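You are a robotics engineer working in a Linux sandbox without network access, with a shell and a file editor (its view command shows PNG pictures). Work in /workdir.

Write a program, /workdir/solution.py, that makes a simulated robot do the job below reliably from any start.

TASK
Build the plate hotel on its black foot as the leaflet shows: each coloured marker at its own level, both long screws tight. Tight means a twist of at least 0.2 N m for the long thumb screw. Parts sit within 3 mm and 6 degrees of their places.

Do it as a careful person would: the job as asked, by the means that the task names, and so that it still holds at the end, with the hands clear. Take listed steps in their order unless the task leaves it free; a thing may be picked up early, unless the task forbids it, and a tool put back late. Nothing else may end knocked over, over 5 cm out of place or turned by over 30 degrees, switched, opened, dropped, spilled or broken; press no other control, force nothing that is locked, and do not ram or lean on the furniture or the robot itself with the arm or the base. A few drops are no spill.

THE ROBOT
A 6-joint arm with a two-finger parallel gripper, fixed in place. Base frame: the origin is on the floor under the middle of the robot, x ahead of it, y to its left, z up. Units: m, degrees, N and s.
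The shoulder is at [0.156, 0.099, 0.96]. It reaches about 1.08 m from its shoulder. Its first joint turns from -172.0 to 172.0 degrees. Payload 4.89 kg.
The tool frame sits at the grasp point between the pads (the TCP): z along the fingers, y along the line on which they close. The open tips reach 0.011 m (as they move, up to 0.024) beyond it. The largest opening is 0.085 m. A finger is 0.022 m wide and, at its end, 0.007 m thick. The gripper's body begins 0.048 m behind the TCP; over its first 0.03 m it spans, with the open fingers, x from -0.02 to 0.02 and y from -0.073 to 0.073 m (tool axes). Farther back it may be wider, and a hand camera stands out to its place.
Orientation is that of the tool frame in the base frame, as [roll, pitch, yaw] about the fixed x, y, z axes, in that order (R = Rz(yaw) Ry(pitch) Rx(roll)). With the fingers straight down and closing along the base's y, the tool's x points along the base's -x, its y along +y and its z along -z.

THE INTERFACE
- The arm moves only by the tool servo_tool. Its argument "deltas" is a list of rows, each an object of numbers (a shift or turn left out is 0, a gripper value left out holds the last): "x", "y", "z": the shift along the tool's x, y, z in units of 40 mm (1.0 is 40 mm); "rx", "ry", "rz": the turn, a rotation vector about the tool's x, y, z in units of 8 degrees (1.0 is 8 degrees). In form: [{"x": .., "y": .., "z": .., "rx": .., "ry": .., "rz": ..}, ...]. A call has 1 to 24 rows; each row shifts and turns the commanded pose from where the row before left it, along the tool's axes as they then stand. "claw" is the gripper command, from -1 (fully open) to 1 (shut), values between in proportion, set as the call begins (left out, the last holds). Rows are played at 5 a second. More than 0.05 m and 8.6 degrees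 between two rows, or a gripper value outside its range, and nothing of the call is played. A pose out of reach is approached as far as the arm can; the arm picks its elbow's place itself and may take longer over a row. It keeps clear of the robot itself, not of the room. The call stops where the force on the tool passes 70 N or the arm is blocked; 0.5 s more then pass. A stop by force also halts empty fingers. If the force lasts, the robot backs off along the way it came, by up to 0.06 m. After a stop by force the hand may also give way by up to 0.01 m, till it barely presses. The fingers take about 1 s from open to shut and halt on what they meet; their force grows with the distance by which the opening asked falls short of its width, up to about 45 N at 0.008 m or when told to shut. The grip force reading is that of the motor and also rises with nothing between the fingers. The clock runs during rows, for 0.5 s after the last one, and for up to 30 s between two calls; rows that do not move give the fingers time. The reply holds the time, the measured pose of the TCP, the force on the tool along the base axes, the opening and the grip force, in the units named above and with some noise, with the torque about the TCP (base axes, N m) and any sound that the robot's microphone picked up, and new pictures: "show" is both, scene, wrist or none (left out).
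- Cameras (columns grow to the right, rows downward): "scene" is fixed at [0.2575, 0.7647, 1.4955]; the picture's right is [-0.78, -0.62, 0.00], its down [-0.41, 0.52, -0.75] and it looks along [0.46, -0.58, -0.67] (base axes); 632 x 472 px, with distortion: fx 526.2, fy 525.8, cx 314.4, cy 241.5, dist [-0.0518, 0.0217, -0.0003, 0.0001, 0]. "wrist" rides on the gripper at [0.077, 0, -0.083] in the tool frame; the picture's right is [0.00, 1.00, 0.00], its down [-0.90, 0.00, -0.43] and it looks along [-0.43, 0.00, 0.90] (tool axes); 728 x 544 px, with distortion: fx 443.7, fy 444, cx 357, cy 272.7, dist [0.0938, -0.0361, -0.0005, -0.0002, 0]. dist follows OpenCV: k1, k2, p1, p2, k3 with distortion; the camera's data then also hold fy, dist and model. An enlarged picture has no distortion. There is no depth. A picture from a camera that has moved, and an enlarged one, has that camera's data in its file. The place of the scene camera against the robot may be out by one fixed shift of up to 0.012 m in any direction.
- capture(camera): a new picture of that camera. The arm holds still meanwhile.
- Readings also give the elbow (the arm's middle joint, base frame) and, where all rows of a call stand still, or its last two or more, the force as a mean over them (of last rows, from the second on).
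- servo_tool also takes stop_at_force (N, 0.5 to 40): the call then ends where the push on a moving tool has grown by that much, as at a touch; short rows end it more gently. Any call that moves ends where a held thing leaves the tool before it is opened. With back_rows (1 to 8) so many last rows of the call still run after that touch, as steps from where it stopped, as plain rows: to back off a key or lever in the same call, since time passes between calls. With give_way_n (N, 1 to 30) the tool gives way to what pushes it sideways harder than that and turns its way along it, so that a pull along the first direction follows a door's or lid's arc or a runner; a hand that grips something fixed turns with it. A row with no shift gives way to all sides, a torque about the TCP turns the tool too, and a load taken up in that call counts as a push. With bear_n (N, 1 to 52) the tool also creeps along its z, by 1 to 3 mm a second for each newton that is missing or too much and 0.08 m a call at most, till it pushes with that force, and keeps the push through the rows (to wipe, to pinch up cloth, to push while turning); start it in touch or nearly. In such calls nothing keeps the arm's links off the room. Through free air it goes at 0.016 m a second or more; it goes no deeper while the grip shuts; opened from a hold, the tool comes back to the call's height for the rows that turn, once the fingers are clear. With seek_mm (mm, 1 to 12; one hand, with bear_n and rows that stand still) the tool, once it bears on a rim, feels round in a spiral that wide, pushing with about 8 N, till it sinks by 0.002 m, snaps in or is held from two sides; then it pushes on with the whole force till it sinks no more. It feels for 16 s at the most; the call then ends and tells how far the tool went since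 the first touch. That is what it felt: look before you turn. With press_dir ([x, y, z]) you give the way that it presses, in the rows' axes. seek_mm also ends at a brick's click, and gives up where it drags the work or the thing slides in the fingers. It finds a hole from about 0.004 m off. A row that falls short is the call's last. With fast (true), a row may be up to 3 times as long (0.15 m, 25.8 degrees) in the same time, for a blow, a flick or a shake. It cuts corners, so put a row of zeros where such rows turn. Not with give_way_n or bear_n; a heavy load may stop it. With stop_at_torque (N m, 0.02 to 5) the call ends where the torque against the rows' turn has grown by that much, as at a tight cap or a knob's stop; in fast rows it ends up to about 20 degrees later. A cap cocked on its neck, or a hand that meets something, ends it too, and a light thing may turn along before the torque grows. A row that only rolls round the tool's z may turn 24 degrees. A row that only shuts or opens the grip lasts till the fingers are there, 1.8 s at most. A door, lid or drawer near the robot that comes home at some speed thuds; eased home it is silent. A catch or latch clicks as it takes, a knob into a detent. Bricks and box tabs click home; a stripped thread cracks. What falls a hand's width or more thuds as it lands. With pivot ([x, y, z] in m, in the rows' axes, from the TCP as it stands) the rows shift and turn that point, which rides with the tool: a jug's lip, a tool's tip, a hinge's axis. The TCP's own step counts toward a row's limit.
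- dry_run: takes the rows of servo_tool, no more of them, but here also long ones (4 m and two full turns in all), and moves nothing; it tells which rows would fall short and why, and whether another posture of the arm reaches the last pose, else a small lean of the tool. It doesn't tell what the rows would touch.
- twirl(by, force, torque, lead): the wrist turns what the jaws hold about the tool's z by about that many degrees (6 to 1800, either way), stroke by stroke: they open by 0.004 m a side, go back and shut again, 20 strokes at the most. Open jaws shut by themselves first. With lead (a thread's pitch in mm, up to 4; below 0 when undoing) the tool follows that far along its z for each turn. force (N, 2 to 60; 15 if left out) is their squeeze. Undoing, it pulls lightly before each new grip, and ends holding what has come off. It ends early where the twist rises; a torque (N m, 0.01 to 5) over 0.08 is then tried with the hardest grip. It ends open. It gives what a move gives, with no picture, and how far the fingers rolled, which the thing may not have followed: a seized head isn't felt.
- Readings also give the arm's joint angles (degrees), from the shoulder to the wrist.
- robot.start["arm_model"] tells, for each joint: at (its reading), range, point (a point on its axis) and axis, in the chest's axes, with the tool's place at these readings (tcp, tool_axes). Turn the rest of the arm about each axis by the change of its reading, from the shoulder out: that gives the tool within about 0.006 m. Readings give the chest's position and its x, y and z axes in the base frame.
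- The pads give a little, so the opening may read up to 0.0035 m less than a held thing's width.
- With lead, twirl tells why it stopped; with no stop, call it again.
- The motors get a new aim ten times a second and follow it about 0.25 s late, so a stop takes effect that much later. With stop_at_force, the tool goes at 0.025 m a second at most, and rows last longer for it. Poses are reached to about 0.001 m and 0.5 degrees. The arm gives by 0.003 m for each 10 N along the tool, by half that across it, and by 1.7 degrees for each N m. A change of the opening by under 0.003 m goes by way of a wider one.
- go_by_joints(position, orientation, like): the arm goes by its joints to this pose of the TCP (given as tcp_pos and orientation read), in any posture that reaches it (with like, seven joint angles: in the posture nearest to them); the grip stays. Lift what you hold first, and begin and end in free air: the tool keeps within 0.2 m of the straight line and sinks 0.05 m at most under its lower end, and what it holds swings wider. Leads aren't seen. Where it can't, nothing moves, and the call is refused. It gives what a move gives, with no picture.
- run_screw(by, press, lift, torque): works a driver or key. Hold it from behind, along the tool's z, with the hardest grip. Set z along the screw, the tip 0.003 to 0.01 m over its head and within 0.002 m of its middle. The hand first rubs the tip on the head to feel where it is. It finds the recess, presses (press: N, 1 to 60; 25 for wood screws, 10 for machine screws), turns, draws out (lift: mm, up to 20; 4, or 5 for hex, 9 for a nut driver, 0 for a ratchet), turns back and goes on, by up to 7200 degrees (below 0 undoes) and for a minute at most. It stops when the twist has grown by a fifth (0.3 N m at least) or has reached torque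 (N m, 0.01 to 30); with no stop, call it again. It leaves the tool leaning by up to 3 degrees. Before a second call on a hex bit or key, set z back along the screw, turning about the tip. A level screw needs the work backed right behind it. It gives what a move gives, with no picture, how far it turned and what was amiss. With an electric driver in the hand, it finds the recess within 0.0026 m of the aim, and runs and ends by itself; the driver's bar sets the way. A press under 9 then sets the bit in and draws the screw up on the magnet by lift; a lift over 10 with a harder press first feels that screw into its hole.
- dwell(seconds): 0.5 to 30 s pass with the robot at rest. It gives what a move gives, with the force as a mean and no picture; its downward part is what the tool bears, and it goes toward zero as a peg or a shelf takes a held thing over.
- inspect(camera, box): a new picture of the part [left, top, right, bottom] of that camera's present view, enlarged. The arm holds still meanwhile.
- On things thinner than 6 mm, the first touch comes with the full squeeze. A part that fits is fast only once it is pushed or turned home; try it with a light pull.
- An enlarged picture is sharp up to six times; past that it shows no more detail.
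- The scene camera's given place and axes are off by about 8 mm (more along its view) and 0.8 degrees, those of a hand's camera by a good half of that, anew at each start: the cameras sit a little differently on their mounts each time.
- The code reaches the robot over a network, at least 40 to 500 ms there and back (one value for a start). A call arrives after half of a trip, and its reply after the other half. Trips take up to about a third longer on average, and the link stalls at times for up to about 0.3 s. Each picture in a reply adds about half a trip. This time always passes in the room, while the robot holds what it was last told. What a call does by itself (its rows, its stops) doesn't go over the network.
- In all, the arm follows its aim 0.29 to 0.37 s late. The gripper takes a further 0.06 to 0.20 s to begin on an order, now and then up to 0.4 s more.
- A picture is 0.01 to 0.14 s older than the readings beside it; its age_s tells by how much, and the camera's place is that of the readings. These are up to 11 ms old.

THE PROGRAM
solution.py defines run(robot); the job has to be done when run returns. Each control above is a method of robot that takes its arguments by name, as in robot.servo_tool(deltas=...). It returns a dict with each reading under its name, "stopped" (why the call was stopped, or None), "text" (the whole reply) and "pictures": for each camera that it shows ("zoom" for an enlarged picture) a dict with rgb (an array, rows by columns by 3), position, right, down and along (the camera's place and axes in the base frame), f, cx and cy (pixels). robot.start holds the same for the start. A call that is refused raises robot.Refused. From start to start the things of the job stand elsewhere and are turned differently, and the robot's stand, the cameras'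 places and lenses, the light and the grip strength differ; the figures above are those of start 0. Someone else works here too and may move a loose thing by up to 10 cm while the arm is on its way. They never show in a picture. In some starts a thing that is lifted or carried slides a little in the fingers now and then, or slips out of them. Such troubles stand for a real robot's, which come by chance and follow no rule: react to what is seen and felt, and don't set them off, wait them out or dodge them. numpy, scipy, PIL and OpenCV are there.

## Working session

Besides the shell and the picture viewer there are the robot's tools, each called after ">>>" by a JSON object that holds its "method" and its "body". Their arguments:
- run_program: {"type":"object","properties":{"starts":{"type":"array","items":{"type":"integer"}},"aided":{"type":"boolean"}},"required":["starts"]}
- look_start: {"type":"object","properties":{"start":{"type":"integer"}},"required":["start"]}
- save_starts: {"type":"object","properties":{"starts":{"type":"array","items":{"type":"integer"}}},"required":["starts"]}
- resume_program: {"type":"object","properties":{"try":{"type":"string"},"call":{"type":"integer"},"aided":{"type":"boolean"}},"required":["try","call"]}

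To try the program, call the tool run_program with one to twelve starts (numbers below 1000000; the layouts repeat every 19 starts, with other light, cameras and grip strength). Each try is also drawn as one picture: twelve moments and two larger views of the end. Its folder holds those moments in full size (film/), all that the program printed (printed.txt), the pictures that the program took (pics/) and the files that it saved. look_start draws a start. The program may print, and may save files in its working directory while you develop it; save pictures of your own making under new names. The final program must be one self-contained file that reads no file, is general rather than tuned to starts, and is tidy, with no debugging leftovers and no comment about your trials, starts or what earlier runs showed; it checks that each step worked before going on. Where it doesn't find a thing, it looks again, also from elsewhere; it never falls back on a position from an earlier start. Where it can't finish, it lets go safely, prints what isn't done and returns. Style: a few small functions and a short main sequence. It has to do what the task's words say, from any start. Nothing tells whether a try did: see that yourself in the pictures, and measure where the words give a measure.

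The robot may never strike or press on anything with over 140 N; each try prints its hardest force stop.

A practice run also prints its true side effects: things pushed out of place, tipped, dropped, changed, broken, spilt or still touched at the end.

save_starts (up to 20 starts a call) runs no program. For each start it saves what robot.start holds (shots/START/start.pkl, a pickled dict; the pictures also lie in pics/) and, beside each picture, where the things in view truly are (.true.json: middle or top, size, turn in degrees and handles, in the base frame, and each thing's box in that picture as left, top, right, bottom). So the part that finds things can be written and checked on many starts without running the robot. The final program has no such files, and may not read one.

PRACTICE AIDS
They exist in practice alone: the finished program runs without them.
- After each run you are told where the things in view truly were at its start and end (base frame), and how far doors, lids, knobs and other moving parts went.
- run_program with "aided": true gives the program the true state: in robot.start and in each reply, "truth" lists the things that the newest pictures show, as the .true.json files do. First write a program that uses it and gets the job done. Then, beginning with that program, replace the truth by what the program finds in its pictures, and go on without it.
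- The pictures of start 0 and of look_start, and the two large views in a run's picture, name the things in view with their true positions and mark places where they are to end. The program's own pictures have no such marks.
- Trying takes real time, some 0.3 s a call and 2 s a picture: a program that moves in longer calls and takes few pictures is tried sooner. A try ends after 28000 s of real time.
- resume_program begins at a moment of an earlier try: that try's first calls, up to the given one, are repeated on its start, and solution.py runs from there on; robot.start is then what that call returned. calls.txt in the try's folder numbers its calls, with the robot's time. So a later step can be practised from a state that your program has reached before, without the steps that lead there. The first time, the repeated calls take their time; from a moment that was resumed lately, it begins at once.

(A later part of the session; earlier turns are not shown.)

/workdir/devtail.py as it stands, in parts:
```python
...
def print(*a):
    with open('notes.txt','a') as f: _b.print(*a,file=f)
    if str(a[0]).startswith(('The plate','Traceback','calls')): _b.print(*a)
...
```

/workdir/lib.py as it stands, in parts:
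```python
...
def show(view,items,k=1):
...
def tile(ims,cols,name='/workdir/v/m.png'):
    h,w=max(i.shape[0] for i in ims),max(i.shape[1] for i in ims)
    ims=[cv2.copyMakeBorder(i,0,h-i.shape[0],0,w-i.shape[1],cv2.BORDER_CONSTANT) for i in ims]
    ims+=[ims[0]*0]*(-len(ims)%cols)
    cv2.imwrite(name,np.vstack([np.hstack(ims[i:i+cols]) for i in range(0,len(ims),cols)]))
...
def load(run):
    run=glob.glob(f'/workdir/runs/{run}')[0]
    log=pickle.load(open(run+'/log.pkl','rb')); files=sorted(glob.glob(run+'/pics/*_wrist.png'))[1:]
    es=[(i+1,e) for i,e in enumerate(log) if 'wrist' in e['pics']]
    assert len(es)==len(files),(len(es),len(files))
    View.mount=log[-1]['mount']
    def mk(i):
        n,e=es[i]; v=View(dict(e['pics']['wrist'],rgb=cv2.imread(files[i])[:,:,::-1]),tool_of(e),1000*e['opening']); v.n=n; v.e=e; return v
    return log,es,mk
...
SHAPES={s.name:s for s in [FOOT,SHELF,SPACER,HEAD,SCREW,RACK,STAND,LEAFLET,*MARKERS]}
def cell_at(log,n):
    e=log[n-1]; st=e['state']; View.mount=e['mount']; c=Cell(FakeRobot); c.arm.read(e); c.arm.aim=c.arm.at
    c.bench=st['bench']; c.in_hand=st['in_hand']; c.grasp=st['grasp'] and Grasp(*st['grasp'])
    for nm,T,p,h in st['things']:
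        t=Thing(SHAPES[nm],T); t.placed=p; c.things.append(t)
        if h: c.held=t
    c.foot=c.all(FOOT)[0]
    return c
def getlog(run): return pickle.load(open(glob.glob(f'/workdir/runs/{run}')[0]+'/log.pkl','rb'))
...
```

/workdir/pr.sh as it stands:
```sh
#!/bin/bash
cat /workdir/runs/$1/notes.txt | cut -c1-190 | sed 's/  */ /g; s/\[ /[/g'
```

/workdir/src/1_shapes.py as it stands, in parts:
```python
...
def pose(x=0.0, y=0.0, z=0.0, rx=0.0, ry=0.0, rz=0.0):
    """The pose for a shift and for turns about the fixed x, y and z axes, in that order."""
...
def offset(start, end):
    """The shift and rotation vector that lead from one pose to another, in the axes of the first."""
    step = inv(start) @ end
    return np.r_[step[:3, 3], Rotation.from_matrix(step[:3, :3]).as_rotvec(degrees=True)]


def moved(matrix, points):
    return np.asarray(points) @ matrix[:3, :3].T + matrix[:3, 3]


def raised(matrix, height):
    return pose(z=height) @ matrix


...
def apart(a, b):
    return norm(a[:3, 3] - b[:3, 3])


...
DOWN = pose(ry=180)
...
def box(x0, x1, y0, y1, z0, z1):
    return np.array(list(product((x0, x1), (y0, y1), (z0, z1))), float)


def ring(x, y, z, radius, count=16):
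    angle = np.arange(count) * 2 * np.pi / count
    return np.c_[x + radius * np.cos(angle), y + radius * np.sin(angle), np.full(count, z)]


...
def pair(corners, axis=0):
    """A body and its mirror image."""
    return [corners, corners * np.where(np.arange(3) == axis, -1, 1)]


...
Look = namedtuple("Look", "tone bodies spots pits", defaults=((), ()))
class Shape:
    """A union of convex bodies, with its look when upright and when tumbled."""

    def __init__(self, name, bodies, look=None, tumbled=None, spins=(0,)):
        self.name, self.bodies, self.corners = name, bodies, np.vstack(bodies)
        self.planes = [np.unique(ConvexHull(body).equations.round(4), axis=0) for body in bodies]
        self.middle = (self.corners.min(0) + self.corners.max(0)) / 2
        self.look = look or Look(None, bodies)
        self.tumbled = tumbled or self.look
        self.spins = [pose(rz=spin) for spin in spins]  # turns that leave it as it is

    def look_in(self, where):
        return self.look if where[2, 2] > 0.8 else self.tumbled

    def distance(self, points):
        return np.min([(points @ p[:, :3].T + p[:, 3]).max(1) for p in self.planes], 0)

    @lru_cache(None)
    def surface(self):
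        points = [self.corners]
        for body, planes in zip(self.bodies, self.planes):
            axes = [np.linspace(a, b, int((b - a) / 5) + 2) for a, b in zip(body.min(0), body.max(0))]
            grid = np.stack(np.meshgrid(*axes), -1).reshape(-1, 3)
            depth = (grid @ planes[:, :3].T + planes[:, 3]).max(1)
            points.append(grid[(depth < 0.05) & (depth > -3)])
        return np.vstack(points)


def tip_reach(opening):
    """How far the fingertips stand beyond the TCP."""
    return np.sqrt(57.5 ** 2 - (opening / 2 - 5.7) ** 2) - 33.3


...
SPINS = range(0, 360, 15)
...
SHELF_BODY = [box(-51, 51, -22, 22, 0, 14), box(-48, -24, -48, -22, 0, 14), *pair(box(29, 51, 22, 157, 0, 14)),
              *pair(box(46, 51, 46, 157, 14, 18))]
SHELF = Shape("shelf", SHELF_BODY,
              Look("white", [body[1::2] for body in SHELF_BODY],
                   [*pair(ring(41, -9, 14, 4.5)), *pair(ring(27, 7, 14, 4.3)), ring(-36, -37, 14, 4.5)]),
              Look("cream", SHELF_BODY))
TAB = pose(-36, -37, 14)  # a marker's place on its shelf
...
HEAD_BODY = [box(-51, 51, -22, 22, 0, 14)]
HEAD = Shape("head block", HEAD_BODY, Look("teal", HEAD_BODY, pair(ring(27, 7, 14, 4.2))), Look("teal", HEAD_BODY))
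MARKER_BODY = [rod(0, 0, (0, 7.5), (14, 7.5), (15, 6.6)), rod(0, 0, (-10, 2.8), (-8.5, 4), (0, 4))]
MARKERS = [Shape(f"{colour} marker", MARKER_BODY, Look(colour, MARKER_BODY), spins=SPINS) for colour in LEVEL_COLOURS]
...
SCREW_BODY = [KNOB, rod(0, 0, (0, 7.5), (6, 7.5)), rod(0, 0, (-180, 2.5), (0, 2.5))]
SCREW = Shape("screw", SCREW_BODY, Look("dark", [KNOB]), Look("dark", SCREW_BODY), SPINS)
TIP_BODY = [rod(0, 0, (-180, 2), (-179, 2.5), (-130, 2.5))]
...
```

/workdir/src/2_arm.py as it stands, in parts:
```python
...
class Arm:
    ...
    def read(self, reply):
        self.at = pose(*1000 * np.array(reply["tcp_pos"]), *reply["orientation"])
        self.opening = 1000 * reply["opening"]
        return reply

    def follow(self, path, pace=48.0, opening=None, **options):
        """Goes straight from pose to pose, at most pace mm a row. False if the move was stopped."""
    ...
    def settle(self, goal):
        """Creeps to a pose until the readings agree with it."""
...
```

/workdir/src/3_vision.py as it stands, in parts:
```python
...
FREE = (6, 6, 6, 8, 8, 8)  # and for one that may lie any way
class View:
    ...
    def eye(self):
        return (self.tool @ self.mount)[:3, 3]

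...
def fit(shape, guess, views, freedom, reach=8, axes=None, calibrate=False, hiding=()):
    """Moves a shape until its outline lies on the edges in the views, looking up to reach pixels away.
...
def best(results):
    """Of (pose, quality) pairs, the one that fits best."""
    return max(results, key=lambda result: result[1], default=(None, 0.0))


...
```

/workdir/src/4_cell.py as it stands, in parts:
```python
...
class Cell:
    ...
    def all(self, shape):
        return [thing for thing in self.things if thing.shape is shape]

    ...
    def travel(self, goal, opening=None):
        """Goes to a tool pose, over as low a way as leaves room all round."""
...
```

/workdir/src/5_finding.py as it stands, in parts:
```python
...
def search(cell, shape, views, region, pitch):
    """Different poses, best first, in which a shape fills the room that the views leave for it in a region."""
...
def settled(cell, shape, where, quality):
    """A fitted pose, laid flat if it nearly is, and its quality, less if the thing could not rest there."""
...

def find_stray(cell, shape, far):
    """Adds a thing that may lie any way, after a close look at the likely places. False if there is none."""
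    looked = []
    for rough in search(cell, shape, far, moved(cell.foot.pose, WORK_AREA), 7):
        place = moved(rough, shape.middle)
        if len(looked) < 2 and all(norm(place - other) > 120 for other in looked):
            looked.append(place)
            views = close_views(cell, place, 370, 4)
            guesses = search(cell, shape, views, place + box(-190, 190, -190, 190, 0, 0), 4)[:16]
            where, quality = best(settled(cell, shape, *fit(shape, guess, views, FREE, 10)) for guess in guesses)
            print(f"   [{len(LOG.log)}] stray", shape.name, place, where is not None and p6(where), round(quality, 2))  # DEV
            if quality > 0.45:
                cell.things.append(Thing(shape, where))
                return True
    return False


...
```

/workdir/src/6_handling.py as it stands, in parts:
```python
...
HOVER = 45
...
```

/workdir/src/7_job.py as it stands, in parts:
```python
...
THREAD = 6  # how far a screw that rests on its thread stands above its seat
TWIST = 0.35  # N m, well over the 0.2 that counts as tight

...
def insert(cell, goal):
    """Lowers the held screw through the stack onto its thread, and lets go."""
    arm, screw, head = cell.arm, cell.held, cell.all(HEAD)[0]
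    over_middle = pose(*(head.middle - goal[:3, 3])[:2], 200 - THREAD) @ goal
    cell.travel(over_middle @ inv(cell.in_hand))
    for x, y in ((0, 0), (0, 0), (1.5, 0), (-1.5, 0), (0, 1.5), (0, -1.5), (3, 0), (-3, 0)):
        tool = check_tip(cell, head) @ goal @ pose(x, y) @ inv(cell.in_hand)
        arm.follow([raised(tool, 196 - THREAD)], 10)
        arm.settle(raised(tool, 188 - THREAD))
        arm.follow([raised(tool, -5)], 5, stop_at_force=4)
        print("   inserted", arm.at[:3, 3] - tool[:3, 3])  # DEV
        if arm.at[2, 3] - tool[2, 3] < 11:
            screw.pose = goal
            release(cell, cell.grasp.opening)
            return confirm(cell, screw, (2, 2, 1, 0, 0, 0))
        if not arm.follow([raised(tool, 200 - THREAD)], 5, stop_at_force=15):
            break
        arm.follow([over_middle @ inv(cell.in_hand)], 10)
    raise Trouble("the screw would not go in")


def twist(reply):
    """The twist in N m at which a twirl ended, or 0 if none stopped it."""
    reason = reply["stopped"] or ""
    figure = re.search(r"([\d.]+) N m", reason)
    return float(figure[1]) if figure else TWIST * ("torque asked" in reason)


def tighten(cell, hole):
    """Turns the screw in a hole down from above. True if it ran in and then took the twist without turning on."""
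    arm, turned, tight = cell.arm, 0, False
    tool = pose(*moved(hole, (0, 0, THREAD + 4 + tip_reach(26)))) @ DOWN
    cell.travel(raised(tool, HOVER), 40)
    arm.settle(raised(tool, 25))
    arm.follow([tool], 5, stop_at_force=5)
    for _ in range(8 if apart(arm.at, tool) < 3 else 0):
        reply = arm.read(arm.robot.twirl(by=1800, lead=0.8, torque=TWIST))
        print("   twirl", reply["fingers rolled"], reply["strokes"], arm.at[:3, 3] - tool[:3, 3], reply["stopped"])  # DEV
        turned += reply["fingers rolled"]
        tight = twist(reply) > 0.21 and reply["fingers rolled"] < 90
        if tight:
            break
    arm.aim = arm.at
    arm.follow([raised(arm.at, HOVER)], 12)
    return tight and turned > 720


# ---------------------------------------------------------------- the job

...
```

```bash
cd /workdir; for s in 209 210 211 212 213 218; do echo "== $s"; ./pr.sh 019_start$s | grep -E 'DROP|Looking|stray|lost|STOP|missing \[.[a-z]' | cut -c1-120 | head -22; done
```

```text
== 209
[196] TEST DROP spacer [78.4 79.4 -0. ] 66.0
Looking again: test drop.
 lost ['spacer']
 [215] stray spacer [831.7 141.1 795.5] [820.1 118.8 781. -0.2 -55.9 -87.6] 0.75
 [294] t=681.2 STOP: stopped in row 11: the held thing left the tool [0.6877, -0.1767, 0.9407]
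Looking again: the arm was stopped on its way.
 lost ['shelf']
 [311] stray shelf [642.5 -245.9 752.4] [592.1 -232. 739.9 0. 0. -105.5] 0.99
[320] TEST DROP shelf [-51.2 -81.2 -0. ] 124.0
Looking again: test drop.
 lost ['shelf', 'purple marker']
 [340] stray shelf [691.9 -153.2 768.5] [670.4 -102.2 741.7 -1.6 0.3 -155. ] 0.65
[387] TEST DROP spacer [59. -80.3 -0. ] 138.0
Looking again: test drop.
 lost ['spacer', 'purple marker']
 [406] stray spacer [746.4 -143.4 794.9] [754.6 -151. 739.9 0. 0. 58.2] 0.95
== 210
[193] TEST DROP spacer [45.5 -51.4 -0. ] 66.0
Looking again: test drop.
 lost ['spacer']
 [212] stray spacer [898.7 -95.9 795.6] [894.6 -78.8 776.1 -0.4 45.8 -84.8] 0.81
[235] TEST DROP shelf [-45.3 128.5 -0. ] 88.0
Looking again: test drop.
 lost ['shelf']
 [254] stray shelf [1025.7 -578.7 828.1] [946.7 -545.1 879.1 -57.3 -10.5 -96.7] 0.55
Looking again: the shelf is not where it should be.
 lost ['shelf']
 [272] stray shelf [1015.7 -572. 846.5] [973. -547.7 872.8 -50.9 -20.9 -85.2] 0.33
 [280] stray shelf [816.6 104.7 759.4] [762.5 113. 751.7 1.5 -12.7 -97.7] 0.83
[321] TEST DROP spacer [34.5 -120.3 -0. ] 102.0
Looking again: test drop.
 lost ['spacer']
 [340] stray spacer [852.1 -119.7 792.9] [848.7 -108.1 742.9 -2.2 3.5 -93.4] 0.62
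== 211
 [27] stray screw [849.7 441.1 890.4] [832.1 433.2 924.1 -0.6 1.8 -78.4] 0.69
 [36] stray screw [886.2 425.2 862.7] [863.4 382.1 924.3 1.4 -1.5 88.6] 0.69
[197] TEST DROP spacer [68.9 69.1 -0. ] 66.0
Looking again: test drop.
 lost ['spacer', 'screw', 'screw stand']
 [216] stray spacer [791.6 31. 796.4] [761.4 -1.4 753.6 21. -11.1 -124.3] 0.2
 [224] stray screw [776.4 10.1 836.9] [763.6 36.7 761.1 -175.3 22.7 -74.7] 0.25
 survey: missing ['spacer', 'screw']
 [240] stray spacer [778.7 46.2 796.9] [772.2 11.1 783.5 -0.7 -60.4 -93.1] 0.67
[316] TEST DROP shelf [-34.2 69.6 -0. ] 124.0
Looking again: test drop.
 lost ['shelf', 'screw', 'screw stand']
 [337] stray shelf [915.9 -619.4 832.4] [887.3 -650.4 874.5 -58.6 4.4 -82.3] 0.12
 [345] stray shelf [730.7 81.1 751. ] [681.9 76. 739.9 0. 0. -82.4] 0.65
 [353] stray screw [895.7 395.8 849.2] [831.9 433.2 924.1 -0.6 -0.7 134.9] 0.7
 [361] stray screw [895.2 397.1 844.6] [843.8 380.7 761.7 157.2 -2.8 87.1] 0.2
 survey: missing ['screw']
Looking again: the shelf is not where it should be.
 lost ['shelf']
 [387] stray shelf [915.1 -620. 830.6] [967.2 -736.3 793.8 -180. -55.7 -171.3] 0.09
 survey: missing ['shelf']
 [403] stray shelf [930.6 -610.9 815.1] [922.6 -627.7 795.1 -3.3 -82.1 -176.7] 0.42
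== 212
[212] TEST DROP spacer [42. -120.7 -0. ] 66.0
Looking again: test drop.
 lost ['shelf', 'spacer']
 [231] stray shelf [663.9 -335. 752. ] [610.7 -335.4 739.7 0. 0. -89.7] 1.0
 [239] stray spacer [797.9 -148.1 796.8] [780.3 -164.8 742.1 -3.4 2.1 -132.6] 0.8
[264] TEST DROP shelf [-76.8 -137.5 -0. ] 88.0
Looking again: test drop.
 lost ['shelf']
 [283] stray shelf [749. -177.6 752.8] [694.2 -179.1 748.6 -4.5 6.3 -89.2] 0.57
[350] TEST DROP shelf [-30.1 65.9 -0. ] 124.0
Looking again: test drop.
 lost ['shelf']
 [369] stray shelf [839.5 125.8 761.2] [782.5 117.3 741.2 -1.8 0. -83.3] 0.63
Looking again: the shelf is not where it should be.
 lost ['shelf']
 [404] stray shelf [973. -618.3 829.3] [965.6 -606.9 888.7 -69. -7.1 -94.9] 0.24
 [412] stray shelf [1001.1 204.5 839.1] [1036.9 153.9 877.3 -51.5 -19.4 5.8] 0.15
 survey: missing ['shelf']
 [429] stray shelf [980. -582.8 823. ] [973.2 -634. 896. -110.6 7.8 84.7] 0.25
 survey: missing ['shelf']
 [446] stray shelf [959.3 -648.6 829.2] [991.4 -632. 880.6 -125.2 -1.3 89.2] 0.35
 survey: missing ['shelf']
== 213
[166] TEST DROP spacer [41.7 -82.9 -0. ] 66.0
Looking again: test drop.
 lost ['spacer']
 [185] stray spacer [833.8 -218.7 793.3] [823.6 -216.8 742.5 -0.9 3.1 -84.2] 0.7
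[212] TEST DROP shelf [0.3 -63.9 -0. ] 88.0
Looking again: test drop.
 lost ['shelf']
 [231] stray shelf [835.9 -232.3 754.7] [782.7 -230.2 741.6 -1.9 -0.1 -92.1] 0.6
Looking again: the green marker is not where it should be.
 lost ['green marker']
Looking again: no green marker was found that can be taken.
 lost ['green marker']
Looking again: no green marker was found that can be taken.
 lost []
Looking again: no green marker was found that can be taken.
 lost []
Looking again: no green marker was found that can be taken.
 lost []
Looking again: no green marker was found that can be taken.
 lost []
Looking again: no green marker was found that can be taken.
 lost []
== 218
 [144] t=401.7 STOP: stopped in row 5: the held thing left the tool [0.6877, -0.1217, 0.789]
Looking again: the shelf did not come up.
 lost ['shelf', 'rack']
 [161] stray shelf [742.4 -127.1 752.5] [687.6 -121.7 739.5 0. 0. -95.9] 1.0
 [169] t=477.0 STOP: stopped in row 5: the held thing left the tool [0.6867, -0.1214, 0.7891]
Looking again: the shelf did not come up.
 lost ['shelf', 'rack']
 [186] stray shelf [738.9 -126.6 752.6] [685.7 -122.8 739.5 0. 0. -95.4] 1.01
[275] TEST DROP spacer [102. -127.2 -0. ] 66.0
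Looking again: test drop.
 lost ['spacer', 'rack']
 [294] stray spacer [875.4 -92.5 797.1] [872.4 -89.3 739.5 0. 0. -87.9] 0.95
 [317] t=843.0 STOP: stopped in row 10: the held thing left the tool [0.7086, 0.2222, 0.87]
Looking again: the arm was stopped on its way.
 lost ['shelf', 'rack']
 [334] stray shelf [979.6 -528.6 843.3] [998.8 -626.3 813.7 -162.1 -62.4 159.3] 0.3
 survey: missing ['shelf']
 [350] stray shelf [984.9 -514.7 810.8] [974.5 -652.5 792.8 -5.9 81.3 -6. ] 0.42
 survey: missing ['shelf']
 [367] stray shelf [705. 343.6 752.3] [649.1 342. 739.5 0. 0. -88.6] 1.0
 [562] t=1596.1 STOP: stopped in row 14: the force on the tool passed its limit at 70 N (the readings are from after the
```

```bash
cd /workdir && for s in 220 222 223 225 226 227; do echo "== $s"; ./pr.sh 019_start$s | grep -E 'DROP|Looking|stray|STOP' | grep -v 'test drop' | cut -c1-110 | head -13; done; ./pr.sh 019_start218 | tail -22; ./pr.sh 019_start223 | tail -14
```

```text
== 220
[140] TEST DROP spacer [48. -70.2 -0. ] 66.0
 [160] stray spacer [707.8 -174.9 788.5] [698.3 -196.3 794.3 173.8 -63.1 90.2] 0.35
 [180] stray spacer [694.1 -178.8 795. ] [700.4 -171.4 779.6 -1.1 54. -92. ] 0.77
Looking again: the fingers did not get round the spacer.
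 [223] stray spacer [719.4 -183.6 791.4] [702.1 -172. 779.6 0.1 52.9 -87.2] 0.72
 [230] t=547.4 STOP: stopped in row 1: the held thing left the tool [0.7039, -0.1876, 0.8163]
Looking again: the fingers did not get round the spacer.
 [248] stray spacer [721.4 -187.1 796.2] [705.3 -183.6 775.7 -0.5 46.6 -66. ] 0.77
 [256] stray screw [790.1 340.2 838.7] [766.4 326.1 923.9 0.9 3.3 -43.7] 0.7
 [264] stray screw [821.5 402.5 847. ] [794.4 378.6 924. -0.6 -0.6 159.8] 0.68
Looking again: the fingers did not get round the spacer.
 [291] stray spacer [710.1 -206. 790.8] [709.9 -192.9 772.5 -0.3 41.2 -51.7] 0.72
 [299] stray screw [782.6 337.7 864.3] [767.3 325.5 923.7 0.7 -1.2 -9.5] 0.58
== 222
Looking again: the spacer is not where it should be.
 [50] stray spacer [943.9 78.7 793.5] [949.6 53.3 790.9 112.8 -89.5 -164.5] 0.9
[230] TEST DROP spacer [98.7 -131.4 -0. ] 66.0
 [249] stray spacer [894.9 -159.8 800.1] [915.7 -178. 740.5 0. 0. -95.2] 0.89
Looking again: the shelf is not where it should be.
Looking again: there is no place to look from.
 [290] stray shelf [721.1 150.5 751.4] [665.4 153.4 740.5 0. 0. -93.4] 0.97
[331] TEST DROP spacer [39. 135.1 -0. ] 102.0
 [350] stray spacer [836.3 83.9 792.3] [848.5 86.4 740.5 0. 0. -100.7] 0.85
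== 223
 [27] stray screw [776.4 402.9 841.9] [809.4 377.8 764.9 -177.9 -33.5 -31.9] 0.23
 [44] stray screw [764.8 422. 833.1] False 0.0
[176] TEST DROP spacer [82.6 -142.3 -0. ] 66.0
 [195] stray spacer [666.1 -134.6 791.8] [659.1 -149.7 739.2 0. 0. -60.6] 0.92
[261] TEST DROP spacer [37.5 131.9 -0. ] 102.0
 [280] stray spacer [637.8 137.1 790.1] [647.5 127.5 742.4 -1.2 -3.1 -102.8] 0.69
 [337] t=798.2 STOP: stopped in row 19: the held thing left the tool [0.6452, -0.0727, 0.9478]
Looking again: the arm was stopped on its way.
 [354] stray spacer [673.8 -116.4 781.3] [657.2 -128. 739.2 0. 0. -138.1] 0.92
== 225
 [27] stray screw [728.3 372.1 872.9] [711.1 377.6 923.4 0.7 0.8 -124.3] 0.65
 [35] stray screw [853.5 -116.4 878.8] [898.7 -120.3 801.1 81.7 44.1 -19.9] 0.22
 [43] stray screw [731. 343.7 850. ] False 0.0
 [115] t=329.9 STOP: stopped in row 9: the held thing left the tool [0.6796, -0.0553, 0.8186]
Looking again: the arm was stopped on its way.
 [132] stray spacer [745. -146.8 793.8] [747.3 -135. 738.9 0. 0. -120.7] 0.91
[192] TEST DROP spacer [54.4 51.6 -0. ] 66.0
 [211] stray spacer [720.3 99.5 794.9] [714.4 97.2 756.7 -0.5 -20.2 -81.6] 0.74
 [219] stray screw [728.7 380.4 872.8] [732.9 347.5 869.9 -19.7 -49.8 0.9] 0.21
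[306] TEST DROP shelf [-47.2 -149.6 -0. ] 124.0
 [325] stray shelf [618.4 -139.4 751.2] [565.9 -140.7 738.9 0. 0. -89.5] 1.01
 [333] stray screw [723.9 379.5 893.2] False 0.0
[385] TEST DROP spacer [8. -104.3 -0. ] 138.0
== 226
[217] TEST DROP shelf [-30.8 -73.4 -0. ] 88.0
 [236] stray shelf [887.9 94.7 802.9] [948.2 71.5 767.3 180. -14.8 0.4] 0.28
 [245] stray shelf [895.6 -583.2 837.6] [866.4 -593.1 890.1 -116. -2.4 100.6] 0.11
 [278] stray shelf [895.8 -558.4 817.4] [890.2 -684.3 793.4 -3.5 66.3 -3.5] 0.17
Looking again: there is no place to look from.
 [295] stray shelf [881.1 -581.1 830.3] [897.7 -687.9 791. 11.7 62.2 10.6] 0.17
 [333] stray shelf [894.5 -557.3 817.5] [889.2 -553.2 797. -174.2 83.1 7.8] 0.23
Looking again: there is no place to look from.
 [356] stray shelf [873. -563.6 827.4] [877. -687.6 791.1 13.9 84.2 13.9] 0.27
 [364] stray shelf [890.1 60.9 793. ] False 0.0
 [387] stray shelf [887.1 -564.2 813.2] [931.8 -685.5 758. 178.4 -2.6 -179.9] 0.27
Looking again: there is no place to look from.
 [404] stray shelf [883.9 -577.1 835.8] [913.7 -687.3 796.8 166.2 -62.4 -167.7] 0.17
== 227
[133] TEST DROP shelf [-26.7 -60.1 -0. ] 88.0
 [154] stray shelf [971.3 -565.2 829.6] [962.2 -592.7 889.5 -112.5 1.6 89.4] 0.26
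 [172] stray shelf [990.1 -563.4 812.9] [960.8 -590.3 897.6 -82.6 4. -89.5] 0.38
 [189] stray shelf [958.6 -582.2 825. ] [942. -595.9 898.9 -110.5 -5.9 92.6] 0.19
Looking again: no shelf was found that can be taken.
 [311] stray shelf [967.7 -571.1 831.6] [974.5 -594.5 891.2 -116. 9. 86.7] 0.23
 [319] stray shelf [814. -157.1 753.1] [762.2 -149.2 741.2 -1.9 0. -98.8] 0.62
Looking again: the purple marker is not where it should be.
Looking again: no purple marker was found that can be taken.
Looking again: no purple marker was found that can be taken.
Looking again: no purple marker was found that can be taken.
Looking again: no purple marker was found that can be taken.
Looking again: no purple marker was found that can be taken.
 confirm screw [0.8 3.3 0.1 -1.2 0.3 0. ] 0.61
 gripped [0. -0.3 -0.3 -0.4 0. 0.1] 26.9
 tip [-0. 0.1 -0. 0. 0. 0. ] 0.8
 head [0.4 0.3 -0. -0. -0. 0. ] 1.0
 inserted [-0.1 0.4 0.3]
 confirm screw [-0.8 0.3 0.2 -0. -0. -0. ] 0.57
 twirl 1060.0 7 [0.1 -0.1 -1.5] None
 twirl 680.0 6 [0.7 -0.2 -3.6] it turns too hard, or the strokes slip, at about 0.26 N m
 twirl 38.0 2 [0.6 -0.1 -4.1] the twist at the wrist rose to the torque asked for
[545] t=1550.7 carry screw [956.1 509.2 924.5 -0. -0. -104.8] to [776.8 23.3 933.1 -0. -0. -89.7] cost 6.0 [-36.8 51.4 -133.7]
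 confirm screw [2.5 -0.3 -0. 0.1 0.9 -0. ] 0.6
 gripped [0. 0.5 0.5 0.6 0.3 0. ] 25.8
 tip [0.5 0.6 0. 0.2 -0.2 0. ] 0.8
 head [-0. 0.3 0. -0. -0. 0. ] 1.0
 [562] t=1596.1 STOP: stopped in row 14: the force on the tool passed its limit at 70 N (the readings are from after the stop) [0.7772, 0.013, 0.9568]
 inserted [0. 0.8 3.7]
 confirm screw [-0.3 0.4 0.2 -0. -0. -0. ] 0.65
 twirl 1060.0 7 [-0. -0.4 -2.4] None
 twirl 767.0 7 [0.2 -0.2 -6.1] the twist at the wrist rose to the torque asked for
 twirl 5.0 2 [0.3 -0.3 -6.2] the twist at the wrist rose to the torque asked for
The plate hotel is built.
calls 574 sim 1767.3 real 2477 cpu 141
 twirl 751.0 8 [-1.8 -1.9 -8.6] None
 twirl 532.0 7 [0.9 -0.6 -7.7] the twist at the wrist rose to the torque asked for
 twirl 412.0 5 [0.3 0.3 -8.3] the twist at the wrist rose to the torque asked for
 twirl 209.0 5 [0.6 -0.8 -8.3] the twist at the wrist rose to the torque asked for
 twirl 227.0 5 [-0.2 -0.4 1. ] the twist at the wrist rose to the torque asked for
 twirl 210.0 4 [0.9 -0.6 1.4] the twist at the wrist rose to the torque asked for
 twirl 503.0 9 [-0.1 -0.3 1.4] the twist at the wrist rose to the torque asked for
 twirl 290.0 4 [0. -0.4 1.5] the twist at the wrist rose to the torque asked for
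 twirl 207.0 5 [0.5 0.1 1.6] the twist at the wrist rose to the torque asked for
 twirl 482.0 8 [0.2 -0.2 1.9] the twist at the wrist rose to the torque asked for
 twirl 301.0 5 [0.9 -0.5 1.9] the twist at the wrist rose to the torque asked for
 twirl 687.0 10 [1. -0.3 0.8] None
The plate hotel is not finished: a screw could not be tightened.
calls 472 sim 1909.8 real 4534 cpu 137
```

```bash
cd /workdir && ./pr.sh 019_start223 | tail -28 | head -16; python3 - <<'E'
from lib import *
log=getlog('019_start223')
for i,e in enumerate(log):
    if e['call']=='twirl' and i<462: print(i+1,e['t'],e['tcp_pos'],e['orientation'],e['wrist_torque'],e['ft_force'],e['opening'],e['joint angles'])
log=getlog('019_start218')
for i in range(556,565):
    e=log[i]; print(i+1,e['t'],len(e['kw']['deltas']),e['tcp_pos'],e['orientation'],e['ft_force'],e['wrist_torque'],e['opening'],e['joint angles'][1:4],e['stopped'])
import cv2
ims=[cv2.imread(f) for f in sorted(glob.glob('runs/019_start223/pics/*wrist.png'))[-3:]]+[cv2.imread(sorted(glob.glob('runs/019_start223/film/*.png'))[-2])]
tile([cv2.resize(i,None,fx=.75,fy=.75) for i in ims],4)
E
```

```text
 hold [0.4 0.1 -0.5 0.1 -0.4 -0.3] 0.85
 put head block [-0. 0.4 -0.8] 0
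 confirm head block [-0.3 -0.2 -0.5 -0. -0. 0.2] 1.0
[424] t=1000.3 carry screw [827. 384.9 924.2 -0. -0. 166.8] to [626.8 27.4 932.6 0. 0. 120.2] cost 6.0 [-52.8 -34.2 156.9]
 confirm screw [-0.7 3.7 0. -1.3 -0.2 -0. ] 0.52
 gripped [0.5 0.2 -0.9 -0.2 -0.2 -0. ] 26.1
 tip [-1.2 -0.4 -0. -0.1 0.3 0. ] 0.79
 head [-0. 0.5 0. -0. 0. -0. ] 1.0
 inserted [0.5 -1.4 0.1]
 confirm screw [-1.3 0.5 0.2 -0. -0. 0. ] 0.5
 twirl 1060.0 7 [0.1 -0.4 -3.3] None
 twirl 748.0 7 [0.3 -0.6 -5.5] the twist at the wrist rose to the torque asked for
 twirl 134.0 5 [1.2 -0.6 -6.3] the twist at the wrist rose to the torque asked for
 twirl 514.0 7 [2.8 0. -7.6] None
 twirl 751.0 8 [-1.8 -1.9 -8.6] None
 twirl 532.0 7 [0.9 -0.6 -7.7] the twist at the wrist rose to the torque asked for
450 1119.6 [0.6269, 0.027, 0.9571] [-179.7, 1.0, 20.4] [-0.02, -0.01, -0.02] [-0.3, -0.8, -0.3] 0.0391 [-10.8, 14.1, 0.0, 101.8, 114.9, 90.2, 148.8]
451 1187.8 [0.6271, 0.0268, 0.9549] [-179.4, -0.7, 141.1] [0.02, -0.03, 0.0] [0.7, 0.4, -0.6] 0.0391 [-10.8, 14.2, 0.0, 102.0, 115.3, 90.2, 28.1]
452 1223.0 [0.628, 0.0268, 0.9541] [180.0, -0.9, 174.9] [-0.02, 0.02, 0.01] [0.2, 0.2, 0.1] 0.04 [-10.9, 14.3, 0.0, 102.0, 115.4, 90.1, -5.8]
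453 1287.1 [0.6296, 0.0274, 0.9528] [179.9, -1.4, 169.2] [-0.01, 0.01, 0.0] [-0.2, 0.8, -1.2] 0.04 [-10.9, 14.8, 0.0, 101.5, 114.9, 89.9, -0.1]
454 1351.6 [0.625, 0.0255, 0.9518] [-179.4, 1.2, 8.7] [-0.02, -0.01, -0.02] [-1.7, -0.1, -0.5] 0.0392 [-11.2, 14.3, 0.0, 102.4, 115.3, 89.8, 160.2]
455 1422.4 [0.6277, 0.0268, 0.9527] [179.8, -1.9, 168.0] [-0.01, -0.02, 0.02] [-0.2, -0.3, 0.3] 0.0392 [-11.0, 14.8, 0.0, 101.4, 114.3, 89.8, 1.0]
456 1467.8 [0.6271, 0.0277, 0.9521] [-179.0, -1.3, 107.2] [-0.01, 0.02, 0.01] [0.0, 0.1, 0.1] 0.0399 [-11.2, 14.5, 0.0, 102.0, 115.0, 89.3, 61.6]
457 1508.0 [0.6274, 0.0266, 0.9521] [179.4, -1.8, 151.9] [-0.03, -0.01, 0.0] [-0.5, -0.2, -0.4] 0.0396 [-11.4, 14.5, 0.0, 101.9, 114.9, 89.0, 16.7]
557 1582.5 3 [0.7778, 0.0112, 1.1389] [179.9, -60.3, 90.6] [0.7, -0.3, -0.1] [-0.01, 0.0, 0.0] 0.0258 [38.5, 0.0, 47.5] None
558 1583.9 2 [0.7788, 0.0116, 1.1305] [179.9, -60.3, 90.7] [-0.3, 0.1, -0.6] [0.0, 0.01, 0.04] 0.0258 [38.5, 0.0, 48.6] None
559 1585.2 1 [0.7768, 0.012, 1.136] [-179.2, -60.1, 89.4] [0.5, 0.7, -0.6] [0.01, 0.0, 0.02] 0.0258 [37.9, 0.0, 48.8] None
560 1586.6 1 [0.7766, 0.0122, 1.1347] [-179.2, -60.1, 89.3] [0.3, 0.4, -1.7] [0.01, 0.0, 0.01] 0.0258 [38.0, 0.0, 49.0] None
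561 1592.5 24 [0.7778, 0.0107, 1.0176] [179.9, -60.6, 90.1] [0.6, 1.9, -0.5] [0.17, -0.03, 0.04] 0.0258 [39.8, 0.0, 63.2] None
562 1596.1 14 [0.7772, 0.013, 0.9568] [-179.6, -60.7, 90.4] [-1.5, 2.4, -4.7] [0.05, 0.0, 0.04] 0.0258 [42.8, 0.0, 67.2] stopped in row 14: the force on the tool passed its limit at 70 N (the readings are from after the stop); the commanded pose is now the measured one
563 1597.6 1 [0.7774, 0.0128, 0.9589] [-179.6, -60.7, 90.4] [0.3, -0.5, -0.2] [0.03, 0.02, -0.04] 0.0379 [42.7, 0.0, 67.1] None
564 1599.7 4 [0.7779, 0.011, 1.0042] [-179.7, -60.7, 90.4] [0.6, 0.0, -0.3] [0.01, 0.02, -0.01] 0.0379 [40.9, 0.0, 63.4] None
565 1601.1 1 [0.7779, 0.0111, 1.0039] [-179.6, -60.8, 90.4] [0.0, 0.5, 0.1] [0.05, 0.03, -0.04] 0.0379 [40.9, 0.0, 63.4] None
```

View /workdir/v/m.png

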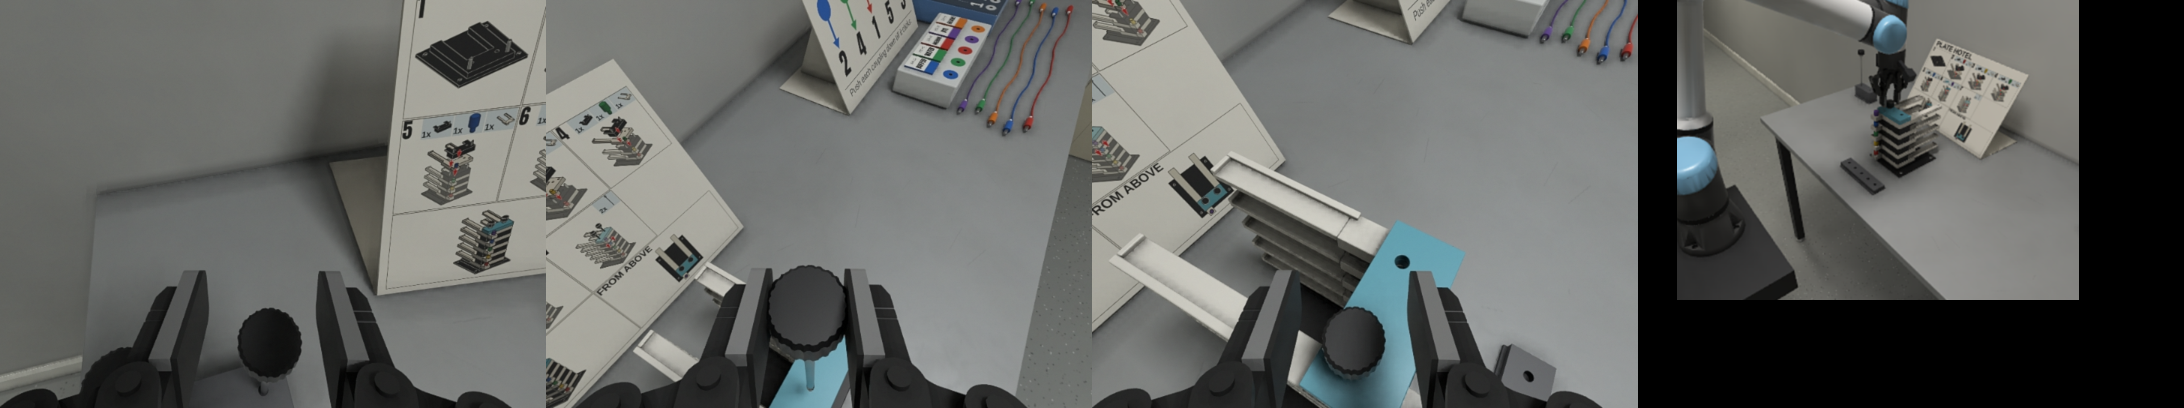

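```bash
cd /workdir && python3 - <<'E'
p='src/7_job.py'; s=open(p).read()
a=s.index('def tighten('); b=s.index('# ---------------------------------------------------------------- the job')
s=s[:a]+'''def tighten(cell, hole):
    """Turns the screw in a hole down from above. True if it ran in and then twice took a twist that makes it tight."""
    arm, turned, stops = cell.arm, 0, 0
    tool = pose(*moved(hole, (0, 0, THREAD + 4 + tip_reach(26)))) @ DOWN
    cell.travel(raised(tool, HOVER), 40)
    arm.settle(raised(tool, 25))
    arm.follow([tool], 5, stop_at_force=5)
    for _ in range(8 if apart(arm.at, tool) < 3 else 0):
        reply = arm.read(arm.robot.twirl(by=1800, lead=0.8, torque=TWIST))
        print("   twirl", reply["fingers rolled"], reply["strokes"], arm.at[:3, 3] - tool[:3, 3], reply["stopped"])  # DEV
        turned += reply["fingers rolled"]
        stops += twist(reply) > 0.21 and turned > 1200
        if stops == 2:
            break
    arm.aim = arm.at
    arm.follow([raised(arm.at, HOVER)], 12)
    return stops == 2


'''+s[b:]
s=s.replace('TWIST = 0.35','TWIST = 0.32')
s=s.replace('''        arm.follow([raised(tool, -5)], 5, stop_at_force=4)
''','''        if arm.follow([raised(tool, 10)], 5, stop_at_force=4):
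            arm.follow([raised(tool, -2)], 1.5, stop_at_force=4)
''')
open(p,'w').write(s)
E
cat >> lib.py <<'E'
import re
TNAME={'shelf':'hotel shelf','spacer':'spacer block','head block':'head block','screw':'long thumb screw'}
def unknown_truth(c,name,e):
    out=[]
    for t in e.get('truth') or []:
        if t['name']==TNAME[name]:
            p=1000*np.array(t['centre'])
            if all(norm(k.middle-p)>5 for k in c.all(SHAPES[name])): out.append((p,t.get('tilt'),t.get('yaw')))
    return out
def stray_cases(pattern,names=('shelf','spacer','head block')):
    for r in sorted(glob.glob('/workdir/runs/'+pattern)):
        run=r.split('/')[-1]
        for m in re.finditer(r'\[(\d+)\] stray (shelf|spacer|head block|screw) (\[.*?\]) (.*) ([-\d.]+)$',open(r+'/notes.txt').read(),re.M):
            if m[2] in names: yield run,int(m[1]),m[2],np.array(m[3][1:-1].split(),float),float(m[5])
E
cat > t3.py <<'E'
from lib import *
cases=[]; cur=None; seen=set()
for run,n,name,place,q in stray_cases('019_*'):
    if run!=cur: log,es,mk=load(run); cur=run
    c=cell_at(log,n); idx=[i for i,(m,e) in enumerate(es) if m<=n][-4:]
    T=unknown_truth(c,name,es[idx[0]][1]); T=[t for t in T if norm(t[0]-place)<170]
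    if T:
        key=(run,name,*(T[0][0]/8).round())
        if key in seen: continue
        seen.add(key); cases.append((run,n,name,place,T[0])); print(run[-3:],n,name,T[0][0],T[0][1:],q)
pickle.dump(cases,open('cases.pkl','wb'))
E
python3 t3.py
```

```text
209 215 spacer [830. 137. 794.] (56, -87.0) 0.75
209 311 shelf [ 645. -247.  749.] (0, -106.0) 0.99
209 340 shelf [ 694. -152.  749.] (178, 25.0) 0.65
209 406 spacer [ 745. -145.  761.] (0, 58.0) 0.95
210 212 spacer [907. -93. 791.] (45, -85.0) 0.81
210 280 shelf [817. 108. 762.] (13, -98.0) 0.83
210 340 spacer [ 860. -110.  764.] (3, -93.0) 0.62
211 216 spacer [784.  29. 795.] (60, -93.0) 0.2
211 345 shelf [736.  83. 749.] (178, 98.0) 0.65
212 231 shelf [ 665. -335.  749.] (0, -90.0) 1.0
212 239 spacer [ 788. -174.  764.] (3, -133.0) 0.8
212 283 shelf [ 749. -179.  754.] (7, -89.0) 0.57
212 369 shelf [837. 124. 749.] (178, 97.0) 0.63
212 512 shelf [720. 406. 749.] (0, -93.0) 0.98
212 577 shelf [725. 410. 749.] (0, -93.0) 0.96
212 765 shelf [730. 412. 749.] (0, -93.0) 0.94
213 185 spacer [ 835. -217.  764.] (3, -84.0) 0.7
213 231 shelf [ 838. -232.  749.] (178, 88.0) 0.6
218 161 shelf [ 742. -127.  749.] (0, -96.0) 1.0
218 186 shelf [ 740. -128.  749.] (0, -96.0) 1.01
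218 294 spacer [884. -89. 761.] (0, -88.0) 0.95
218 367 shelf [704. 343. 749.] (0, -89.0) 1.0
220 160 spacer [ 711. -189.  794.] (53, -92.0) 0.35
220 248 spacer [ 722. -193.  792.] (46, -66.0) 0.77
220 291 spacer [ 727. -197.  790.] (41, -52.0) 0.72
220 699 shelf [747.   8. 791.] (90, -106.0) 0.0
220 708 spacer [ 634. -374.  761.] (0, 48.0) 0.86
222 50 spacer [945.  77. 791.] (90, -137.0) 0.9
222 249 spacer [ 927. -179.  761.] (0, -95.0) 0.89
222 290 shelf [720. 150. 749.] (0, -93.0) 0.97
222 350 spacer [860.  84. 761.] (0, -101.0) 0.85
223 195 spacer [ 669. -144.  761.] (0, -61.0) 0.92
223 280 spacer [659. 126. 764.] (3, -103.0) 0.69
223 354 spacer [ 665. -136.  761.] (0, -138.0) 0.92
225 132 spacer [ 757. -140.  761.] (0, -121.0) 0.91
225 211 spacer [724. 106. 778.] (20, -82.0) 0.74
225 325 shelf [ 620. -140.  749.] (0, -90.0) 1.01
225 404 spacer [ 767. -209.  773.] (90, 125.0) 0.84
225 441 spacer [ 679. -166.  773.] (90, -32.0) 0.87
225 474 spacer [ 698. -164.  791.] (90, -74.0) 0.85
227 319 shelf [ 816. -158.  749.] (178, 81.0) 0.62
```

```bash
cd /workdir && python3 - <<'E'
p='src/1_shapes.py'; s=open(p).read()
s=s.replace('''with its look when upright and when tumbled."""

    def __init__(self, name, bodies, look=None, tumbled=None, spins=(0,)):''','''with its look when upright, tumbled and upside down."""

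    def __init__(self, name, bodies, look=None, tumbled=None, inverted=None, spins=(0,)):''')
s=s.replace('''        self.tumbled = tumbled or self.look
''','''        self.tumbled = tumbled or self.look
        self.inverted = inverted or self.tumbled
''')
s=s.replace('return self.look if where[2, 2] > 0.8 else self.tumbled','return self.look if where[2, 2] > 0.8 else self.tumbled if where[2, 2] > -0.8 else self.inverted')
s=s.replace('''SHELF = Shape("shelf", SHELF_BODY,
              Look("white", [body[1::2] for body in SHELF_BODY],
                   [*pair(ring(41, -9, 14, 4.5)), *pair(ring(27, 7, 14, 4.3)), ring(-36, -37, 14, 4.5)]),
              Look("cream", SHELF_BODY))''','''HOLES = [*pair(ring(27, 7, 0, 4.3)), *pair(ring(41, -9, 0, 4.5)), ring(-36, -37, 0, 4.5)]  # for screws, pins and marker
SHELF = Shape("shelf", SHELF_BODY,
              Look("white", [body[1::2] for body in SHELF_BODY], [hole + (0, 0, 14) for hole in HOLES]),
              Look("cream", SHELF_BODY), Look("white", [body[::2] for body in SHELF_BODY[:4]], HOLES))''')
s=s.replace('''HEAD = Shape("head block", HEAD_BODY, Look("teal", HEAD_BODY, pair(ring(27, 7, 14, 4.2))), Look("teal", HEAD_BODY))''','''HEAD = Shape("head block", HEAD_BODY, Look("teal", HEAD_BODY, pair(ring(27, 7, 14, 4.2))),
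             Look("teal", HEAD_BODY), Look("teal", HEAD_BODY, HOLES[:4]))''')
s=s.replace('Look("dark", SCREW_BODY), SPINS)','Look("dark", SCREW_BODY), spins=SPINS)')
open(p,'w').write(s)
p='src/5_finding.py'; s=open(p).read()
s=s.replace('''def find_stray(cell''','''def examine(cell, shape, views, place):
    """The pose and the fit of a thing that close views show near a place, lying any way."""
    guesses = search(cell, shape, views, place + box(-190, 190, -190, 190, 0, 0), 4)
    middle = np.vstack(shape.tumbled.bodies).mean(0) * (0, 0, 0) + shape.middle * (1, 1, 0) + (0, 0, shape.bodies[0][:, 2].mean())
    flips = [pose(*middle, *turn) @ pose(*-middle) for turn in 180 * np.eye(3)]
    guesses = guesses[:10] + [guess @ flip for guess in guesses[:3] for flip in flips]
    global RES; RES = [settled(cell, shape, *fit(shape, guess, views, FREE, 10)) for guess in guesses]
    return best(RES)


def find_stray(cell''')
s=s.replace('''            guesses = search(cell, shape, views, place + box(-190, 190, -190, 190, 0, 0), 4)[:16]
            where, quality = best(settled(cell, shape, *fit(shape, guess, views, FREE, 10)) for guess in guesses)
''','''            where, quality = examine(cell, shape, views, place)
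''')
open(p,'w').write(s)
E
cat > t4.py <<'E'
import lib
from lib import *
cases=pickle.load(open('cases.pkl','rb')); cur=None; ims=[]
sel=eval(sys.argv[1]) if len(sys.argv)>1 else slice(None)
for k in (range(len(cases))[sel] if isinstance(sel,slice) else sel):
    run,n,name,place,(P,tilt,yaw)=cases[k]
    if run!=cur: log,es,mk=load(run); cur=run
    c=cell_at(log,n); views=[mk(i) for i,(m,e) in enumerate(es) if m<=n and m>n-9][-4:]; sh=SHAPES[name]; t0=time.time()
    w,q=examine(c,sh,views,place)
    if w is None: print(k,run[-3:],n,name,'NONE',tilt); ims+=[show(v,[]) for v in views]; continue
    tl=lambda w:np.degrees(np.arccos(np.clip(w[2,2],-1,1)))
    other=max([qq for ww,qq in lib.RES if norm(offset(ww,w))>12],default=0)
    err=norm(moved(w,sh.middle)-P)
    print(k,run[-3:],n,name,'tilt %d/%.0f err %.1f q %.2f other %.2f first %d %.0fs'%(tilt,tl(w),err,q,other,[norm(offset(ww,w))<5 for ww,_ in lib.RES].index(True),time.time()-t0),'BAD' if err>4 or abs(tl(w)-tilt)>4 else '',flush=True)
    ims+=[show(v,[(sh,w)]) for v in views]
if len(ims)<=12: tile([cv2.resize(i,None,fx=.62,fy=.62,interpolation=cv2.INTER_AREA) for i in ims],4)
E
export OMP_NUM_THREADS=1 OPENBLAS_NUM_THREADS=1; (python3 t4.py 'slice(0,21)' > o1.txt 2>&1 &  python3 t4.py 'slice(21,None)' > o2.txt 2>&1; wait); cat o1.txt o2.txt
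```

```text
0 209 215 spacer tilt 56/56 err 1.1 q 0.75 other 0.47 first 0 3s 
1 209 311 shelf tilt 0/0 err 0.6 q 0.99 other 0.73 first 0 4s 
2 209 340 shelf tilt 178/1 err 0.6 q 0.66 other 0.54 first 1 4s BAD
3 209 406 spacer tilt 0/0 err 0.5 q 0.95 other 0.43 first 0 3s 
4 210 212 spacer tilt 45/46 err 0.1 q 0.82 other 0.45 first 0 3s 
5 210 280 shelf tilt 13/13 err 0.4 q 0.83 other 0.64 first 0 4s 
6 210 340 spacer tilt 3/4 err 0.5 q 0.63 other 0.34 first 11 3s 
7 211 216 spacer tilt 60/27 err 43.1 q 0.22 other 0.21 first 0 3s BAD
8 211 345 shelf tilt 178/0 err 0.3 q 0.65 other 0.46 first 5 4s BAD
9 212 231 shelf tilt 0/0 err 0.4 q 1.00 other 0.72 first 0 4s 
10 212 239 spacer tilt 3/4 err 1.4 q 0.80 other 0.39 first 2 4s 
11 212 283 shelf tilt 7/8 err 0.8 q 0.57 other 0.40 first 0 5s 
12 212 369 shelf tilt 178/2 err 0.6 q 0.63 other 0.51 first 3 4s BAD
13 212 512 shelf tilt 0/0 err 0.7 q 0.98 other 0.67 first 0 3s 
14 212 577 shelf tilt 0/0 err 0.5 q 0.95 other 0.72 first 0 3s 
15 212 765 shelf tilt 0/0 err 0.4 q 0.94 other 0.67 first 0 4s 
16 213 185 spacer tilt 3/3 err 0.3 q 0.71 other 0.41 first 8 3s 
17 213 231 shelf tilt 178/2 err 0.6 q 0.61 other 0.48 first 3 4s BAD
18 218 161 shelf tilt 0/0 err 0.7 q 1.00 other 0.73 first 0 4s 
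19 218 186 shelf tilt 0/0 err 0.5 q 1.01 other 0.75 first 0 4s 
20 218 294 spacer tilt 0/0 err 0.7 q 0.95 other 0.40 first 1 3s 
21 218 367 shelf tilt 0/0 err 0.8 q 1.00 other 0.74 first 0 4s 
22 220 160 spacer NONE 53
23 220 248 spacer tilt 46/116 err 265.4 q 0.14 other 0.13 first 2 3s BAD
24 220 291 spacer tilt 41/110 err 241.0 q 0.23 other 0.15 first 0 2s BAD
25 220 699 shelf NONE 90
26 220 708 spacer NONE 0
27 222 50 spacer tilt 90/90 err 0.2 q 0.88 other 0.47 first 0 3s 
28 222 249 spacer tilt 0/0 err 1.0 q 0.89 other 0.35 first 1 3s 
29 222 290 shelf tilt 0/0 err 0.5 q 0.97 other 0.55 first 0 4s 
30 222 350 spacer tilt 0/0 err 1.3 q 0.85 other 0.39 first 2 3s 
31 223 195 spacer tilt 0/0 err 0.6 q 0.92 other 0.39 first 2 3s 
32 223 280 spacer tilt 3/3 err 0.4 q 0.69 other 0.29 first 2 3s 
33 223 354 spacer tilt 0/0 err 0.6 q 0.92 other 0.45 first 0 3s 
34 225 132 spacer tilt 0/0 err 0.9 q 0.91 other 0.40 first 1 2s 
35 225 211 spacer tilt 20/20 err 1.3 q 0.74 other 0.40 first 3 3s 
36 225 325 shelf tilt 0/0 err 1.2 q 1.01 other 0.75 first 0 4s 
37 225 404 spacer tilt 90/89 err 1.1 q 0.85 other 0.54 first 0 3s 
38 225 441 spacer tilt 90/91 err 1.0 q 0.87 other 0.48 first 0 2s 
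39 225 474 spacer tilt 90/90 err 1.1 q 0.86 other 0.43 first 1 3s 
40 227 319 shelf tilt 178/2 err 0.7 q 0.62 other 0.50 first 2 4s BAD
```

```bash
cd /workdir && sed -i "s|files=sorted(glob.glob(run+'/pics/\*_wrist.png'))\[1:\]|files=sorted(glob.glob(run+'/pics/*_wrist.png'),key=lambda f:int(f.split('/')[-1].split('_')[0])); files=[f for f in files if '/000_' not in f]|" lib.py && python3 t4.py '[8,7,25]'; python3 t4.py '[22,23,24,26]'
```

```text
8 211 345 shelf tilt 178/0 err 0.3 q 0.65 other 0.46 first 5 4s BAD
7 211 216 spacer tilt 60/27 err 43.1 q 0.22 other 0.21 first 0 3s BAD
25 220 699 shelf NONE 90
22 220 160 spacer tilt 53/54 err 1.6 q 0.68 other 0.37 first 0 3s 
23 220 248 spacer tilt 46/47 err 1.7 q 0.77 other 0.43 first 1 3s 
24 220 291 spacer tilt 41/41 err 1.6 q 0.73 other 0.45 first 1 3s 
26 220 708 spacer tilt 0/0 err 0.9 q 0.87 other 0.43 first 0 3s 
```

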